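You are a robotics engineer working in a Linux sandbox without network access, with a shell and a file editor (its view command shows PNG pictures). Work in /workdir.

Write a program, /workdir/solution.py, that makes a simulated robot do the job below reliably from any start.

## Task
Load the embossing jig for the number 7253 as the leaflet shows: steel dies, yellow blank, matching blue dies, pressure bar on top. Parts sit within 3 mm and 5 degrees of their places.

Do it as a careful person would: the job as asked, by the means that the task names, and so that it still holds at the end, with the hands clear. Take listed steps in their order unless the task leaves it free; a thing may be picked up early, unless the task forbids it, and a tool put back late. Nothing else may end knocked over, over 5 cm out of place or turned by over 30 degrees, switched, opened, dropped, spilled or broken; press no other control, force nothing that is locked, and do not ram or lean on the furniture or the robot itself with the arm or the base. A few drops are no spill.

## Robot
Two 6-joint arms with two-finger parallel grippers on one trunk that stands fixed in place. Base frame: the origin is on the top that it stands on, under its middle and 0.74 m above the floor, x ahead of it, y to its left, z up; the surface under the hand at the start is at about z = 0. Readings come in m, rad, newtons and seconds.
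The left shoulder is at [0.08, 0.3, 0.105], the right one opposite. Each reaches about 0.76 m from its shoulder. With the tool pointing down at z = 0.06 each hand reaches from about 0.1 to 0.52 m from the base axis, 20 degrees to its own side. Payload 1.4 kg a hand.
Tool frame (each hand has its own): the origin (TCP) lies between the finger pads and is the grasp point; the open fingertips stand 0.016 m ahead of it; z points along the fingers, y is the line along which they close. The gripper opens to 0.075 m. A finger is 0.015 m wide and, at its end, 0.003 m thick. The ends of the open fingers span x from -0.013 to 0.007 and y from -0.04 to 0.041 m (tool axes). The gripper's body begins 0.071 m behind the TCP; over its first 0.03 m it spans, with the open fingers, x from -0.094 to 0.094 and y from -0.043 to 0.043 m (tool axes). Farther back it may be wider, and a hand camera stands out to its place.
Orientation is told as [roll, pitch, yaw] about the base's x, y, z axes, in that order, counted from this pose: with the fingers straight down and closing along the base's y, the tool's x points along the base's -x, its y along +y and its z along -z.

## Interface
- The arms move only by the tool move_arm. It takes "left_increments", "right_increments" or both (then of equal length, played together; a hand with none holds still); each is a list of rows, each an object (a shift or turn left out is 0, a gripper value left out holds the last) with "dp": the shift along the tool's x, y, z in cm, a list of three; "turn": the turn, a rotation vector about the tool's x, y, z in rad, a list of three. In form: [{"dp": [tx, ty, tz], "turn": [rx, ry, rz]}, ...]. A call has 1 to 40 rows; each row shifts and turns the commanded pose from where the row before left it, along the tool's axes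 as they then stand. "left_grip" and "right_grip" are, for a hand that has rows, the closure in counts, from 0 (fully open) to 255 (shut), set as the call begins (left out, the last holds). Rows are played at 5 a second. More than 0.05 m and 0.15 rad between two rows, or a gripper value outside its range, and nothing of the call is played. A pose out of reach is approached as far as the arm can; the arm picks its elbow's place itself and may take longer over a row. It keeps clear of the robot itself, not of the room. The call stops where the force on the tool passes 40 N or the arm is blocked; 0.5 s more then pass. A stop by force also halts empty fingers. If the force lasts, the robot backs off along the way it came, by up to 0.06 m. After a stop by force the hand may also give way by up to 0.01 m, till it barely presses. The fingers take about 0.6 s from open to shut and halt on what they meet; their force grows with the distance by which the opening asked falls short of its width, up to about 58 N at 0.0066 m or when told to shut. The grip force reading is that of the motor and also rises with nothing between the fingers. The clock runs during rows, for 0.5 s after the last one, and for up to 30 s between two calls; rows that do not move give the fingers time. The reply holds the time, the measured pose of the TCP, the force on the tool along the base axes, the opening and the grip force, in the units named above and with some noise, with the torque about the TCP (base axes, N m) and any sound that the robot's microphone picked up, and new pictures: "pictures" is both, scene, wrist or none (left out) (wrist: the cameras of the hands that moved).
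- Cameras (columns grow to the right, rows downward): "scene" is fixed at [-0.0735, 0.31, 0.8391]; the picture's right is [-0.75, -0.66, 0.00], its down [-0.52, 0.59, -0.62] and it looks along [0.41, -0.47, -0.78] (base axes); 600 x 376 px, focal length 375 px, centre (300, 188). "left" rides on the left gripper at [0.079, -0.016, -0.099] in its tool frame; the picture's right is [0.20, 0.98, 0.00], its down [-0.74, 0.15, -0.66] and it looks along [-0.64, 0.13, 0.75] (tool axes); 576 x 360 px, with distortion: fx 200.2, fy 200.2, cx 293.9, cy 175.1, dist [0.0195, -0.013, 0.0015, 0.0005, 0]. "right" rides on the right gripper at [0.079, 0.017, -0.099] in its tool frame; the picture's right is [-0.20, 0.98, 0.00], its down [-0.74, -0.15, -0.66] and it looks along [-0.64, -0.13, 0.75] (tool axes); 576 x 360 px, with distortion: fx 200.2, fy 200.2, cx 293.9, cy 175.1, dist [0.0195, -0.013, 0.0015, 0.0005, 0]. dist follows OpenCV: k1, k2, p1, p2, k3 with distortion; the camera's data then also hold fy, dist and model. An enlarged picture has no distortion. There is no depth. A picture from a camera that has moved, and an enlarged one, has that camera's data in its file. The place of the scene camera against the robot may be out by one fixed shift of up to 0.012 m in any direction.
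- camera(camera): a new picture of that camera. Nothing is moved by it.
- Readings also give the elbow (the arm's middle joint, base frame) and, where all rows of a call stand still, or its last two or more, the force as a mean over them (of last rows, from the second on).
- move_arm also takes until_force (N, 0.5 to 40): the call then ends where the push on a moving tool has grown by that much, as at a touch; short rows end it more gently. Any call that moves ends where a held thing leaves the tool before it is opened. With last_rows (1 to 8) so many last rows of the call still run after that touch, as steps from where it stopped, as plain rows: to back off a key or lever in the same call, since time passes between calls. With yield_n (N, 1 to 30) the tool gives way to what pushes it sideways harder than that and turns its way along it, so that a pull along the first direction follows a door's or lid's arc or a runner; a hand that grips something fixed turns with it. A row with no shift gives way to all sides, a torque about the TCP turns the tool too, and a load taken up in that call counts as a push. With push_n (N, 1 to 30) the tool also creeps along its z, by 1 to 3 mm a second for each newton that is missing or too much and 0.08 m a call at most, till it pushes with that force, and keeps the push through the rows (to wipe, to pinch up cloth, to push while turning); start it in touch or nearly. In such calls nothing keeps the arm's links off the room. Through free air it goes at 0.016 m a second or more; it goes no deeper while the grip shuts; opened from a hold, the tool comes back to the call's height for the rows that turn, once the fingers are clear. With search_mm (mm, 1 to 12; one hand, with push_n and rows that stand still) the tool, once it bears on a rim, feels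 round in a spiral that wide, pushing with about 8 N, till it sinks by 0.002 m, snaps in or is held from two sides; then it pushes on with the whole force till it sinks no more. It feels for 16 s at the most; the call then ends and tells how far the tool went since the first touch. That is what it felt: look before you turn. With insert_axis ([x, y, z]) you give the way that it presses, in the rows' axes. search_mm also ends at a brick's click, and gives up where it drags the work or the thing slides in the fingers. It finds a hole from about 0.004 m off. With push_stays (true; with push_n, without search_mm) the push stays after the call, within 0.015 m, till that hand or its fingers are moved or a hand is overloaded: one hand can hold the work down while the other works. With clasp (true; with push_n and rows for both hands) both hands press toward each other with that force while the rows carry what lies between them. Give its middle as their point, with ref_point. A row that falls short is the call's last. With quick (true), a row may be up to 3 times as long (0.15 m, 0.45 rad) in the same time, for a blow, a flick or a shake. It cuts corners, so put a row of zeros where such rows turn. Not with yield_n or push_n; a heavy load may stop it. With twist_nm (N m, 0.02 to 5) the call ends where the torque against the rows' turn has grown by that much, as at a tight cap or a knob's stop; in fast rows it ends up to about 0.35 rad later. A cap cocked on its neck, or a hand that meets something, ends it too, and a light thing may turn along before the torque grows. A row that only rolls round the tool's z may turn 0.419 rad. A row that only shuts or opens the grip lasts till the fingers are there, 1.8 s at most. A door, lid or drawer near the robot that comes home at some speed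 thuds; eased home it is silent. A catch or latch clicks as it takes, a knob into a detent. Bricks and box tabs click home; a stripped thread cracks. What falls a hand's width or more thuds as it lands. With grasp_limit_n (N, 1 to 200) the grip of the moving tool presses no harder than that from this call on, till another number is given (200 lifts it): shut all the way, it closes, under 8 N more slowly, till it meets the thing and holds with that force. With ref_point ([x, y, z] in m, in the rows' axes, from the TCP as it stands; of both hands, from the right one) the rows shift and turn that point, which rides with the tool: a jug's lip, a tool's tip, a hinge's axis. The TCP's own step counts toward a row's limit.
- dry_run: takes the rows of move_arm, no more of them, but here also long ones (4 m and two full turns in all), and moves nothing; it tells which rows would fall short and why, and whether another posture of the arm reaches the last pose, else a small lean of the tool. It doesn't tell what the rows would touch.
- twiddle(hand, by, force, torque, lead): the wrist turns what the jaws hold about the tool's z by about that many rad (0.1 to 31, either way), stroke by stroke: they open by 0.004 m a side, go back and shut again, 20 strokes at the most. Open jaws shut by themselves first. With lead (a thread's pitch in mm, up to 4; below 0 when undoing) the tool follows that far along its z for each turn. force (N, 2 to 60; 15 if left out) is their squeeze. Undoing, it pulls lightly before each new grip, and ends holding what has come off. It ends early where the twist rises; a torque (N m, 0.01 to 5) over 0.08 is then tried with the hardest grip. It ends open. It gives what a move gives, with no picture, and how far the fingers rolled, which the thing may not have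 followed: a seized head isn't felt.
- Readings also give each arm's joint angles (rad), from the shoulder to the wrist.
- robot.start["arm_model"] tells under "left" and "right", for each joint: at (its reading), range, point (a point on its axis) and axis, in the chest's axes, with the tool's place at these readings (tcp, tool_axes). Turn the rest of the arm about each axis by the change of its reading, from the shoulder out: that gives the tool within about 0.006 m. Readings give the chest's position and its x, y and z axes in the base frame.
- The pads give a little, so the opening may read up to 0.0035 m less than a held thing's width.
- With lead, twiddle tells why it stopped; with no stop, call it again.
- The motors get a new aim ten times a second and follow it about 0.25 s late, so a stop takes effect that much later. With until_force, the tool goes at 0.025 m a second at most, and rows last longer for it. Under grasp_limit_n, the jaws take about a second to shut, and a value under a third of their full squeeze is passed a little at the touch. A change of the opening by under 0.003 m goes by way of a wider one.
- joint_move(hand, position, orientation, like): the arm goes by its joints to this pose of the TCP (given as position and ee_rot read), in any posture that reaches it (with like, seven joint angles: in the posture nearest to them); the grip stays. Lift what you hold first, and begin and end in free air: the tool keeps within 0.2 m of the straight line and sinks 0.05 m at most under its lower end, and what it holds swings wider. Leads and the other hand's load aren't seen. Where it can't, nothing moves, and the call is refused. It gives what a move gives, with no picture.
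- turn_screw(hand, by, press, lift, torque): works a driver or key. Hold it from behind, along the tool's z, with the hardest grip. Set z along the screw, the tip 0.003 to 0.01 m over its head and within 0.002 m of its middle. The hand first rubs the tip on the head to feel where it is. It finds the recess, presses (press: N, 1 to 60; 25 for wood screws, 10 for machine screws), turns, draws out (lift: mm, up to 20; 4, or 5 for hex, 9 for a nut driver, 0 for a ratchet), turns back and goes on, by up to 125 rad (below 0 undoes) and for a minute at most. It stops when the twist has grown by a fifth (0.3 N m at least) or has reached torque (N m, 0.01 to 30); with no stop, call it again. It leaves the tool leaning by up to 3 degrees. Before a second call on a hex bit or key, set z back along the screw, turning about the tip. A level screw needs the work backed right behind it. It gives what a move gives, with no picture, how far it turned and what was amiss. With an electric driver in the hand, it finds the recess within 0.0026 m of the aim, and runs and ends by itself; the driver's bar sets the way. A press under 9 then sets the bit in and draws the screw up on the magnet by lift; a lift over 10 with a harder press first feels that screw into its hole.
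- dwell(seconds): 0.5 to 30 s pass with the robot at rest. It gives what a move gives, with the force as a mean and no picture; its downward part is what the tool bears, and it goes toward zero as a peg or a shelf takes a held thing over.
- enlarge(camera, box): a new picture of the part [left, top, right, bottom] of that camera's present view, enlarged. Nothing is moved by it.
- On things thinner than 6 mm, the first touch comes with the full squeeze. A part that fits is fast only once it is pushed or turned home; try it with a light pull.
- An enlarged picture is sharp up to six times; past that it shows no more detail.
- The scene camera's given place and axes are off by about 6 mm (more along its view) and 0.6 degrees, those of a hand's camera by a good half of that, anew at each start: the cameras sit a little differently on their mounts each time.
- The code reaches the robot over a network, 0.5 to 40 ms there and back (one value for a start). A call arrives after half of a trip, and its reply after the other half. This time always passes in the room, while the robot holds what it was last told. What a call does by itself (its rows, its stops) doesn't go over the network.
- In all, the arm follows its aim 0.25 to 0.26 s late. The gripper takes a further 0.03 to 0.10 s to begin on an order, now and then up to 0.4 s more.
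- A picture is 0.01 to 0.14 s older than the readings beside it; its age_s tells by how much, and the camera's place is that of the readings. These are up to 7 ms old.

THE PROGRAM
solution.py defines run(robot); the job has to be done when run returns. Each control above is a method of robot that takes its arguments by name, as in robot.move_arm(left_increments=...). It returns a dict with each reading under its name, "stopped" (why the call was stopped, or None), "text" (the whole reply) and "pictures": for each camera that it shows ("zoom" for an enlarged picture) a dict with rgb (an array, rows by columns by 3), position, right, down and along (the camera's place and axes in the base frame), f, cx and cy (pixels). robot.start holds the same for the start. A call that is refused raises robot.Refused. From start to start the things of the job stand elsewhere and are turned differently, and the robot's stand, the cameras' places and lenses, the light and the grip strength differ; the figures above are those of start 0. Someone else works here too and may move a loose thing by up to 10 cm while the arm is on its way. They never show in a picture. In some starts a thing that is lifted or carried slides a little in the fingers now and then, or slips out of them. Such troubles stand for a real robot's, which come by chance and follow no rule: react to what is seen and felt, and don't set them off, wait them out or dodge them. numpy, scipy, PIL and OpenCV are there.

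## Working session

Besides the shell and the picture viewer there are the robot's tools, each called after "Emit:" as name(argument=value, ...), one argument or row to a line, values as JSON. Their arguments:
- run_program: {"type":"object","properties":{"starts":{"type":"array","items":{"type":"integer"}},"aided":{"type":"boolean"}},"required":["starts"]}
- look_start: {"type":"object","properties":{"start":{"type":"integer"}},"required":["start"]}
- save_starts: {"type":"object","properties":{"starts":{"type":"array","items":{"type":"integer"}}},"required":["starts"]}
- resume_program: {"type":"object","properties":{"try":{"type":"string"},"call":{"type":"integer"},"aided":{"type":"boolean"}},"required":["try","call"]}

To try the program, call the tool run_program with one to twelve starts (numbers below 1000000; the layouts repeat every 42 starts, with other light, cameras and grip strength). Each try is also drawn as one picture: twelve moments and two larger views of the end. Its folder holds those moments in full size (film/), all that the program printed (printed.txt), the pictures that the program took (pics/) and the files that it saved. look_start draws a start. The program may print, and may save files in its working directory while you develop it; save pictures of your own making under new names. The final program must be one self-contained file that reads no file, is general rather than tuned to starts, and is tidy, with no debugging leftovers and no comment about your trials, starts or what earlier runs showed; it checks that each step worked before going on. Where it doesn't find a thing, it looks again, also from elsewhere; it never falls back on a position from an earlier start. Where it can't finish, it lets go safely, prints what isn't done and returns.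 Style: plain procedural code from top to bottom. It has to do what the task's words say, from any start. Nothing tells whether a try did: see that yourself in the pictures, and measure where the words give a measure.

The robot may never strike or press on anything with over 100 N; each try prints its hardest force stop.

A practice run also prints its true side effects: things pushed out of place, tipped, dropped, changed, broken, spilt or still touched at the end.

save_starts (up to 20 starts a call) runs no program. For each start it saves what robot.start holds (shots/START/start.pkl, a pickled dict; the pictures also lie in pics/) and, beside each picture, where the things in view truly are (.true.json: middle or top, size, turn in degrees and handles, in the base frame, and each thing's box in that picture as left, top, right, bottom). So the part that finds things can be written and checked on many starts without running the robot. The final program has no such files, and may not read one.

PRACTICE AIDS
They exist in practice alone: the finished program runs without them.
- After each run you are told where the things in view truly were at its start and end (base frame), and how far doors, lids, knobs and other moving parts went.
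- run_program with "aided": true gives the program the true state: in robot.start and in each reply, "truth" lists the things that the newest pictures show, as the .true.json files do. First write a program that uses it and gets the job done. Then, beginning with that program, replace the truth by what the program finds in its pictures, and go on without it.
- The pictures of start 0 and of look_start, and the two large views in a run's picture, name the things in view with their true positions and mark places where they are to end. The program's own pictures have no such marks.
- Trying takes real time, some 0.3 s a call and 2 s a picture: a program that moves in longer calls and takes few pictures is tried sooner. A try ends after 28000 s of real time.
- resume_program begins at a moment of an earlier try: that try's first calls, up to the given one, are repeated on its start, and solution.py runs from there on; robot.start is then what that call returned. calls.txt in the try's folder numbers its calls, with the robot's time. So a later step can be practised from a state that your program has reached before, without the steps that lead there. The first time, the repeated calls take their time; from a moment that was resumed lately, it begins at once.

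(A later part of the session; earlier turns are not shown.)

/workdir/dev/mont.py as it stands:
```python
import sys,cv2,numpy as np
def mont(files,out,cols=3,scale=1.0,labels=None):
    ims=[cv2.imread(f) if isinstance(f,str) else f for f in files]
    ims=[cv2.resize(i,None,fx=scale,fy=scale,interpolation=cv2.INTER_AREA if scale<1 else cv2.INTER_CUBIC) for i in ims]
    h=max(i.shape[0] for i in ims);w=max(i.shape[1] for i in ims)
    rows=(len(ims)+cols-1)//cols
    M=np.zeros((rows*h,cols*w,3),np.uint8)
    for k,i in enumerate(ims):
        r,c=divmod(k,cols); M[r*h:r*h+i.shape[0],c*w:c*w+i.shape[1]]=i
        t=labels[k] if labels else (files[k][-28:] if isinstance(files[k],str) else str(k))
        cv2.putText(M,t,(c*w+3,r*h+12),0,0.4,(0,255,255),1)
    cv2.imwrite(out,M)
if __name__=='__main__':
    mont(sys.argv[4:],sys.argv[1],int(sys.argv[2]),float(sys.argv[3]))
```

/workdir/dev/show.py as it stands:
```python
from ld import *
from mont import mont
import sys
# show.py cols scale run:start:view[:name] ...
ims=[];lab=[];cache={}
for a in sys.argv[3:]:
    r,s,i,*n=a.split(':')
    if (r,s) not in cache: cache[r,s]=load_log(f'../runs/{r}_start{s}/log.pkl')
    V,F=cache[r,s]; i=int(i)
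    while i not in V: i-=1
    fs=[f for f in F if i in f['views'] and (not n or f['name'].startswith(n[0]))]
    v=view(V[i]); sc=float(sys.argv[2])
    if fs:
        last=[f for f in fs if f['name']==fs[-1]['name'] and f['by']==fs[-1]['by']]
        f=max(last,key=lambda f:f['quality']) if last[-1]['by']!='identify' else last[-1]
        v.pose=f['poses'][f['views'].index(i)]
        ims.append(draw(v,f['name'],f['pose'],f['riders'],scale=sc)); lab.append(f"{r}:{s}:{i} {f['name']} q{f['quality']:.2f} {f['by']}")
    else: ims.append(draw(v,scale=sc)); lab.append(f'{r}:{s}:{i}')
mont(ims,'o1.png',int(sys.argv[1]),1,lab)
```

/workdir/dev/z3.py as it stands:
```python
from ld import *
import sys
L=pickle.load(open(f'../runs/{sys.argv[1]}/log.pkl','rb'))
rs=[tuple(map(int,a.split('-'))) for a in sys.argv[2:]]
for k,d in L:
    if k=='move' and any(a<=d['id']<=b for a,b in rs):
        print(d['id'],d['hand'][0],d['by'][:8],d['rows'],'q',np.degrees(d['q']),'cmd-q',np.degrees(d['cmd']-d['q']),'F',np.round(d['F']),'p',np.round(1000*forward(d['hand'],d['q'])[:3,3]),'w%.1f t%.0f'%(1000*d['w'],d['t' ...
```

```bash
cd /workdir/dev; sed -n '/LOAD blue 5/,$p' ../runs/032_start25/dbg.txt | awk '/ dry /{n++; if(n>1 && last) next; last=1; print; next}{last=0; print}' | cut -c1-230 | head -34; python3 z3.py 032_start25 620-656
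```

```text
[543  617] === LOAD blue 5 call 543
[546  622] dry right hand would fall short: row 19, 20 (row 19: the arm would meet the robot's body; short by 0.018 m and 0.0 rad; no clear posture reaches the last pose from here)
[600  633] GRASP blue 5 right cost 11.1 span 32 z-axis [-27.7  28.  -91.9] at [ 137.2 -356.2    0. ] r[-0.  0.] y7.0
[601  636] MOVE None ["right hand out of reach, approached as far as the arm can: row 18 (row 18: the arm would meet the robot's body; short by 0.009 m and 0.0 rad)"]
[602  637]  sight [ 142.  -343.5    0.8] r[-0.  0.] y7.8 TRUE[144 -342 z0 y8 t0] tool [ 6.1  1.3 60.7] q0.89
[603  637]  anchor right  [-11.    3.6   0.2] [-0.5 -0.7  0.9  0.3 -0.2  0.8] lower
[604  638] MOVE None ["right hand out of reach, approached as far as the arm can: row 2 (row 2: the arm would meet the robot's body; short by 0.006 m and 0.0 rad)"]
[605  638]  anchor right  [-2.   6.7 -2.3] [ 1.1 -0.6  0.7 -0.2  0.2 -0.9] lower
[606  639] MOVE None ["right hand out of reach, approached as far as the arm can: row 1 (row 1: the arm would meet the robot's body; short by 0.007 m and 0.0 rad)"]
[607  640]  anchor right  [-1.8  6.2 -6. ] [ 1.  -0.3  1.1 -0.9  0.2 -0.8] lower
[608  640] MOVE None ["right hand out of reach, approached as far as the arm can: row 1 (row 1: the arm would meet the robot's body; short by 0.008 m and 0.0 rad)"]
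[609  641]  anchor right  [-1.2  5.6 -7.5] [ 0.9 -0.   1.1 -1.2  0.2 -0.7] lower
[610  641] MOVE None ["right hand out of reach, approached as far as the arm can: row 1 (row 1: the arm would meet the robot's body; short by 0.01 m and 0.0 rad)"]
[611  642]  anchor right  [ -1.5   5.4 -11.1] [ 0.9  0.3  1.3 -1.8  0.2 -0.7] lower
[612  642] MOVE None ["right hand out of reach, approached as far as the arm can: row 1 (row 1: the arm would meet the robot's body; short by 0.008 m and 0.017 rad)"]
[613  643]  sight [ 142.9 -342.9    0.6] r[-0.  0.] y8.0 TRUE[144 -342 z0 y8 t0] tool [ 0.4 13.  53.7] q0.79
[614  644]  anchor right  [ -1.4   5.6 -15.3] [ 0.9  0.7  1.8 -2.6  0.2 -0.7] lower
[615  644] MOVE None ["right hand out of reach, approached as far as the arm can: row 1 (row 1: the arm would meet the robot's body; short by 0.008 m and 0.017 rad)"]
[616  644]  anchor right  [-0.3  6.2 -5.9] [ 1.3 -0.   0.7 -0.8  0.3 -0.8] lower
[617  645] MOVE None ["right hand out of reach, approached as far as the arm can: row 1 (row 1: the arm would meet the robot's body; short by 0.01 m and 0.017 rad)"]
[618  645]  anchor right  [ -0.5   6.1 -10.4] [ 1.2  0.3  1.2 -1.7  0.3 -0.8] lower
[619  646] MOVE None ["right hand out of reach, approached as far as the arm can: row 1 (row 1: the arm would meet the robot's body; short by 0.007 m and 0.0 rad)"]
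[620  646]  anchor right  [ -0.7   6.2 -14.3] [ 1.2  0.7  1.6 -2.4  0.2 -0.8] lower
[621  646] MOVE None ["right hand out of reach, approached as far as the arm can: row 1 (row 1: the arm would meet the robot's body; short by 0.005 m and 0.0 rad)"]
[622  647]  anchor right  [ -0.4   5.8 -15.2] [ 1.1  1.   1.6 -2.6  0.2 -0.8] lower
[626  649]  sight [ 142.9 -343.2    0.7] r[-0.  0.] y7.8 TRUE[144 -342 z0 y8 t0] tool [ 1.7 17.3 22.7] q0.67
[629  653]  held [-34.6   0.2  18.5] n [ 37.  -0. -93.] True w31.4
[630  658] dry right hand would fall short: row 1 (row 1: the arm would meet the robot's body; short by 0.016 m and 0.0 rad; another posture of the arm reaches the last pose)
[635  659] !! There is no free place for the blue 5.
[636  660] MOVE None ["right hand out of reach, approached as far as the arm can: row 6 (row 6: the arm would meet the robot's body; short by 0.003 m and 0.0 rad)"]
[636  660] !! The right arm has not got to its goal.
[637  661]  held [-34.8   0.2  18.5] n [ 37.  -0. -93.] True w31.4
[638  666]  anchor right  [ 0.9  0.3 30.2] [-0.1 -1.  -3.7  5.   0.2 -0. ] set_aside
[639  666] dry right hand would fall short: row 1 (row 1: the arm would meet the robot's body; short by 0.012 m and 0.0 rad; another posture of the arm reaches the last pose)
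621 r lower 3 q [-34.9  -6.7 136.   76.1   0.5 -35.6] cmd-q [ 1.7  1.8  2.7 -3.8  0.5 -1.3] F [-0.  0.  1.] p [ 142. -324.   57.] w51.9 t676
623 r lower 3 q [-33.5  -4.6 138.9  71.4   0.6 -36.6] cmd-q [ 0.3  0.2  0.5 -0.3  0.4 -0.3] F [-0. -1.  0.] p [ 142. -321.   39.] w51.9 t678
624 r lower 2 q [-33.2  -4.  139.4  70.2   0.7 -37. ] cmd-q [ 0.1  0.1  0.5 -0.5  0.5 -0. ] F [ 0. -1.  1.] p [ 143. -320.   35.] w51.9 t679
625 r lower 2 q [-33.4  -3.4 140.   68.9   0.8 -36.6] cmd-q [ 0.2  0.   0.6 -0.5  0.5  0. ] F [ 0. -1. -0.] p [ 143. -321.   30.] w51.9 t680
627 r pick 5 q [-33.4  -3.2 140.3  68.8   1.  -36.5] cmd-q [ 0.2 -0.2  0.3 -0.4  0.3 -0.1] F [ 1. -0.  1.] p [ 143. -320.   30.] w31.4 t682
628 r lift 8 q [-33.2  -6.7 136.1  75.7   1.  -36.5] cmd-q [-0.1 -0.8 -0.3  0.7  0.5  0.1] F [-1.  1. -1.] p [ 145. -321.   56.] w31.4 t684
636 r lift 11 q [-33.1 -10.3 130.9  84.    1.2 -36.5] cmd-q [-0.1 -1.7 -5.8  7.2  0.3  0.1] F [-1. -0. -0.] p [ 145. -320.   88.] w31.4 t688
645 r lift 8 q [-33.1 -10.5 130.2  84.7   1.1 -36.4] cmd-q [-0.1 -2.1 -7.1  8.8  0.2  0.1] F [-1. -0. -1.] p [ 146. -321.   92.] w31.4 t692
654 r lift 8 q [-33.1 -10.9 129.3  85.5   1.1 -36.5] cmd-q [-0.3 -1.7 -6.4  7.8  0.2  0.2] F [ 0. -0. -1.] p [ 147. -321.   96.] w31.3 t697
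```

```bash
cd /workdir/dev; sed -n '/LOAD steel 7/,+12p' ../runs/032_start30/dbg.txt | cut -c1-200;  sed -n '/LOAD blank/,$p' ../runs/032_start30/dbg.txt | cut -c1-200 | head -52
```

```text
[ 76  115] === LOAD steel 7 call 76
[ 78  120] GRASP steel 7 left cost 0.0 span 32 z-axis [   0.    0. -100.] at [328.   74.8   0. ] r[-0. -0.] y-61.1
[ 80  125]  sight [325.3  73.2  -0.4] r[-0. -0.] y-61.0 TRUE[329 73 z0 y-61 t0] tool [-0.1  1.3 62.1] q1.00
[ 87  129]  sight [323.8  71.8  -0.5] r[ 0. -0.] y-61.3 TRUE[329 73 z0 y-61 t0] tool [-0.4  0.1 37.2] q1.00
[ 92  132]  sight [323.7  71.7  -0.3] r[ 0. -0.] y-61.3 TRUE[329 73 z0 y-61 t0] tool [-0.7 -2.4 18.5] q0.99
[ 95  135]  held [-2.8  0.2 18.6] n [  -1.    0. -100.] True w31.4
[ 97  141]  anchor left  [-0.2 -3.  12. ] [-0.3 -0.9 -0.   0.2 -0.2 -0.1] travel
[ 99  144]  held [-3.1  0.3 18.9] n [  -1.    0. -100.] True w31.4
[108  152]  aside
[111  157] GRASP steel 7 right cost 1.0 span 32 z-axis [  0.   34.2 -94. ] at [318.7  60.6   0. ] r[-0. -0.] y-120.0
[114  162]  sight [327.7  62.7   0.3] r[-0. -0.] y-119.7 TRUE[323 61 z0 y-120 t0] tool [ 3.4 -8.2 61.5] q0.95
[120  166]  sight [327.3  62.5   0.4] r[-0. -0.] y-119.7 TRUE[323 61 z0 y-120 t0] tool [-0.7 -0.3 38.5] q0.96
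[125  168]  sight [327.2  62.6   0.7] r[-0. -0.] y-119.5 TRUE[323 61 z0 y-120 t0] tool [ 0.7 -0.8 19.4] q0.88
[323  371] === LOAD blank call 323
[324  371] GRASP blank left cost 2.4 span 45 z-axis [ 10.3 -17.4 -97.9] at [511.8  27.7  18. ] r[ 0. -0.] y1.3
[326  375]  sight [517.4  32.6  14.8] r[0. 0.] y1.4 TRUE[517 30 z18 y-89 t0] tool [-1.9 78.7 87.5] q0.96
[328  377]  sight [516.1  33.   15.1] r[0. 0.] y0.9 TRUE[517 30 z18 y-89 t0] tool [ 2.  56.6 45.3] q0.98
[332  380]  sight [516.2  30.4  15.2] r[0. 0.] y1.0 TRUE[517 30 z18 y-89 t0] tool [-0.7 54.9 27.5] q1.00
[337  383]  sight [516.   29.7  14.4] r[0. 0.] y1.1 TRUE[517 30 z18 y-89 t0] tool [-0.5 54.2 12.9] q1.00
[339  385]  sight [516.1  29.4  14.6] r[0. 0.] y1.0 TRUE[517 30 z18 y-89 t0] tool [-1.6 54.4  6.9] q1.00
[342  389]  held [-52.2   0.4  15.3] n [-18.  11. -98.] True w43.8
[345  395]  both z [82.1 77.8] rel [-0.5  4.4 50.5] r[1.5 6.4] y0.1 q 0.91 0.98 Fz -0 in [-50.7   0.5  12.7] TRUE[195 -113 z79 y-97 t7]
[350  398]  both z [79.4 76.7] rel [-1.2  1.8 48.8] r[1.  7.1] y-0.1 q 0.83 0.64 Fz 1 in [-48.6   0.8   9.1] TRUE[193 -118 z76 y-97 t7]
[357  404]  both z [67.5 69.7] rel [ 1.7 -1.6 38.9] r[-0.8  5.8] y0.0 q 0.87 0.82 Fz 1 in [-47.6   1.    6.7] TRUE[195 -124 z58 y-97 t7]
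[362  409]  both z [74.8 75.2] rel [-1.4  0.1 45.6] r[-0.1  6.6] y-0.1 q 0.95 0.67 Fz 0 in [-47.8   0.9   7.2] TRUE[193 -121 z67 y-97 t7]
[369  415]  both z [65.6 68.9] rel [ 2.1 -0.9 38. ] r[-1.2  6.9] y0.0 q 0.89 0.84 Fz 1 in [-46.3   1.2   3.4] TRUE[195 -125 z52 y-97 t8]
[373  419]  both z [71.5 73.2] rel [ 0.4  1.2 43.1] r[-0.6  7. ] y0.1 q 0.89 0.85 Fz 0 in [-47.2   1.1   4.9] TRUE[195 -122 z61 y-97 t8]
[378  425]  both z [66.4 68.5] rel [ 1.4  2.3 37.8] r[-0.8  6.1] y-0.1 q 0.89 0.80 Fz 1 in [-45.7   1.5   0.9] TRUE[195 -123 z51 y-97 t9]
[384  431]  both z [73.4 74.4] rel [-1.6  0.7 44.5] r[-0.4  6.6] y0.0 q 0.91 0.73 Fz 0 in [-45.6   1.7  -2.7] TRUE[192 -125 z56 y-97 t9]
[390  438]  both z [61.9 63.7] rel [ 1.3 -2.8 33. ] r[-0.7  5.5] y-0.0 q 0.91 0.84 Fz 1 in [-43.4   1.8  -4.7] TRUE[194 -131 z37 y-97 t12]
[393  441]  both z [69.2 71. ] rel [ 1.5 -3.  40.8] r[-0.7  7. ] y0.1 q 0.84 0.78 Fz -1 in [-45.    1.5  -0.3] TRUE[194 -129 z49 y-97 t11]
[397  446]  both z [64.1 64.5] rel [ 0.2  0.4 34.8] r[-0.1  6.4] y-0.2 q 0.82 0.64 Fz 1 in [-43.5   2.   -5.6] TRUE[193 -127 z40 y-97 t11]
[402  451]  both z [72.3 80.8] rel [-2.2 -0.3 47.1] r[-2.9  6.6] y-1.3 q 0.90 0.63 Fz 0 in [-45.8   0.3  -6.9] TRUE[192 -126 z50 y-97 t11]
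[409  458]  both z [64.  66.6] rel [ 1.7  0.7 35.7] r[-0.9  6.1] y0.1 q 0.94 0.75 Fz 4 in [-44.1   0.5 -10.8] TRUE[197 -127 z34 y-95 t13]
[414  463]  both z [72.4 72.3] rel [-0.   2.8 43.2] r[-0.   7.2] y0.4 q 0.91 0.68 Fz 0 in [-45.    0.1 -11.5] TRUE[195 -124 z43 y-95 t13]
[419  469]  both z [69.3 72.9] rel [-2.   0.2 41.4] r[-1.2  5.9] y-0.6 q 0.94 0.64 Fz 9 in [-44.7   0.4 -14.1] TRUE[193 -127 z39 y-96 t12]
[423  473]  both z [75.  77.9] rel [-3.6  1.2 47. ] r[-1.   6.6] y-0.7 q 0.93 0.66 Fz -0 in [-45.2   0.4 -14.9] TRUE[192 -125 z46 y-96 t12]
[430  481]  both z [66.  67.4] rel [ 0.5  3.2 37. ] r[-0.5  6. ] y-0.0 q 0.99 0.71 Fz 7 in [-44.3   0.  -15.1] TRUE[197 -124 z33 y-95 t14]
[434  486]  both z [68.  67.8] rel [ 2.3 -4.8 39. ] r[0.1 7.9] y0.1 q 0.88 0.64 Fz -1 in [-45.6  -1.1  -7.9] TRUE[199 -130 z43 y-94 t14]
[437  491]  both z [58.1 56. ] rel [ 1.3 -3.5 28.2] r[0.6 8.1] y0.9 q 0.88 0.56 Fz 2 in [-45.8  -0.3  -6.7] TRUE[197 -128 z34 y-94 t14]
[441  496]  both z [62.5 40.3] rel [ 1.5 -1.9 22.5] r[7.8 8.1] y1.6 q 0.90 0.47 Fz 6 in [-46.9   1.5  -0.4] TRUE[196 -124 z34 y-96 t14]
[448  503]  anchor left  [ -6.1   0.6 -34.1] [-0.1  2.7  2.1 -3.1 -1.6  0.3] pass_tops
[451  509]  both z [57.3 61. ] rel [ 0.2  0.5 29.8] r[-1.2  6.8] y-0.8 q 0.92 0.49 Fz 11 in [-47.4   0.1  -1.9] TRUE[195 -124 z33 y-97 t14]
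[456  515]  both z [58.1 60.3] rel [ 0.7 -0.6 29.8] r[-0.8  6.7] y-0.4 q 0.89 0.52 Fz 3 in [-46.   -0.4  -1.7] TRUE[196 -126 z34 y-96 t14]
[462  521]  anchor left  [-10.   10.4 -33.5] [-0.   2.7  1.8 -0.5 -1.7  0.4] lower
[466  528]  both z [57.1 58.2] rel [ 1.  -0.3 28.1] r[-0.4  6.3] y0.1 q 0.89 0.51 Fz 13 in [-45.4  -0.7   0.3] TRUE[197 -126 z34 y-96 t14]
[471  533]  both z [57.5 59. ] rel [ 0.8 -7.  28.8] r[-0.5  6.6] y-0.1 q 0.90 0.51 Fz 8 in [-52.   -0.6   1.6] TRUE[197 -126 z34 y-96 t15]
[477  540]  anchor left  [ -6.5  18.4 -34. ] [ 0.4  2.5  2.3  0.5 -1.3 -0.3] lower
[481  545]  both z [53.5 54.8] rel [ 1.3 -1.4 24.7] r[-0.4  6.4] y-0.6 q 0.83 0.45 Fz 12 in [-51.8   0.3   4.7] TRUE[197 -120 z33 y-96 t15]
[485  551]  both z [55.9 56.1] rel [ 0.9 10.4 26.5] r[-0.1  6.2] y0.1 q 0.85 0.52 Fz -0 in [-42.2   0.9   0.4] TRUE[196 -119 z33 y-96 t15]
[489  555]  anchor left  [ -8.9  -8.9 -20.7] [-0.5  1.7  0.9 -3.1 -2.  -0.3] lower
[492  558]  anchor left  [ -6.1  -5.  -19.8] [-0.2  1.2  1.1 -2.5 -1.5 -0.6] pass_tops
[495  563]  both z [56.9 53.1] rel [ 1.3  3.2 25.2] r[1.2 5.8] y1.1 q 0.94 0.50 Fz 12 in [-41.1  -0.6   1.9] TRUE[198 -126 z34 y-94 t15]
[500  570]  both z [58.1 58.1] rel [ 0.1  2.1 28.5] r[-0.   6.2] y0.2 q 0.93 0.62 Fz 6 in [-41.3   0.1   0. ] TRUE[195 -128 z34 y-96 t15]
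[504  575]  anchor left  [ -5.2  -5.3 -17. ] [ 0.   1.6  0.2 -1.7 -2.3  0. ] lower
[510  584]  both z [54.9 56.3] rel [ 0.9 -0.8 25.9] r[-0.5  5.7] y-0.2 q 0.95 0.50 Fz 17 in [-41.9  -0.7   2.9] TRUE[197 -129 z34 y-96 t15]
[515  591]  both z [55.3 54.7] rel [ 1.5 -1.4 25.6] r[0.2 6.5] y0.2 q 0.94 0.54 Fz 10 in [-41.5  -0.3   3. ] TRUE[197 -130 z34 y-95 t16]
[517  593]  anchor left  [ -3.8   2.  -21.4] [ 0.1  2.3  1.5 -1.9 -1.2 -0.4] lower
[524  602]  both z [53.6 51.5] rel [ 1.8 -1.6 22.6] r[0.7 5.2] y0.6 q 0.92 0.55 Fz 16 in [-40.8   0.1   6.5] TRUE[197 -130 z34 y-96 t15]
[528  607]  both z [54.6 54.2] rel [ 0.9 -1.3 24.4] r[0.1 4.9] y0.1 q 0.89 0.65 Fz 6 in [-41.1   0.2   5.8] TRUE[196 -130 z34 y-96 t15]
[531  610]  anchor left  [-11.7   8.1 -23.8] [-0.1  1.8  1.1  0.3 -2.3 -0.3] lower
[536  618]  both z [52.1 49.9] rel [ 1.5 -2.5 20.6] r[0.8 4.1] y0.4 q 0.90 0.66 Fz 13 in [-40.7   0.5   9.5] TRUE[196 -130 z34 y-96 t15]
[540  623]  both z [54.4 54.9] rel [-0.7  0.4 24.2] r[-0.1  4.1] y-0.5 q 0.78 0.64 Fz 1 in [-40.5   0.6   7.4] TRUE[193 -128 z34 y-97 t16]
[547  634]  both z [50.7 48.3] rel [ 0.8  0.1 19.1] r[0.9 3.9] y0.0 q 0.91 0.63 Fz 13 in [-39.7   0.3  12.1] TRUE[195 -128 z34 y-96 t16]
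[550  638]  both z [53.5 47.7] rel [-0.5  3.2 20.3] r[2.1 4.4] y0.1 q 0.64 0.77 Fz -0 in [-40.    0.6  10.2] TRUE[194 -124 z36 y-96 t17]
```

```bash
cd /workdir/dev; python3 show.py 2 1.2 032:30:342:blank 032:30:344:blank 032:30:349:blank 032:30:356:blank 032:30:368:blank 032:30:389:blank
```

```text
(no output)
```

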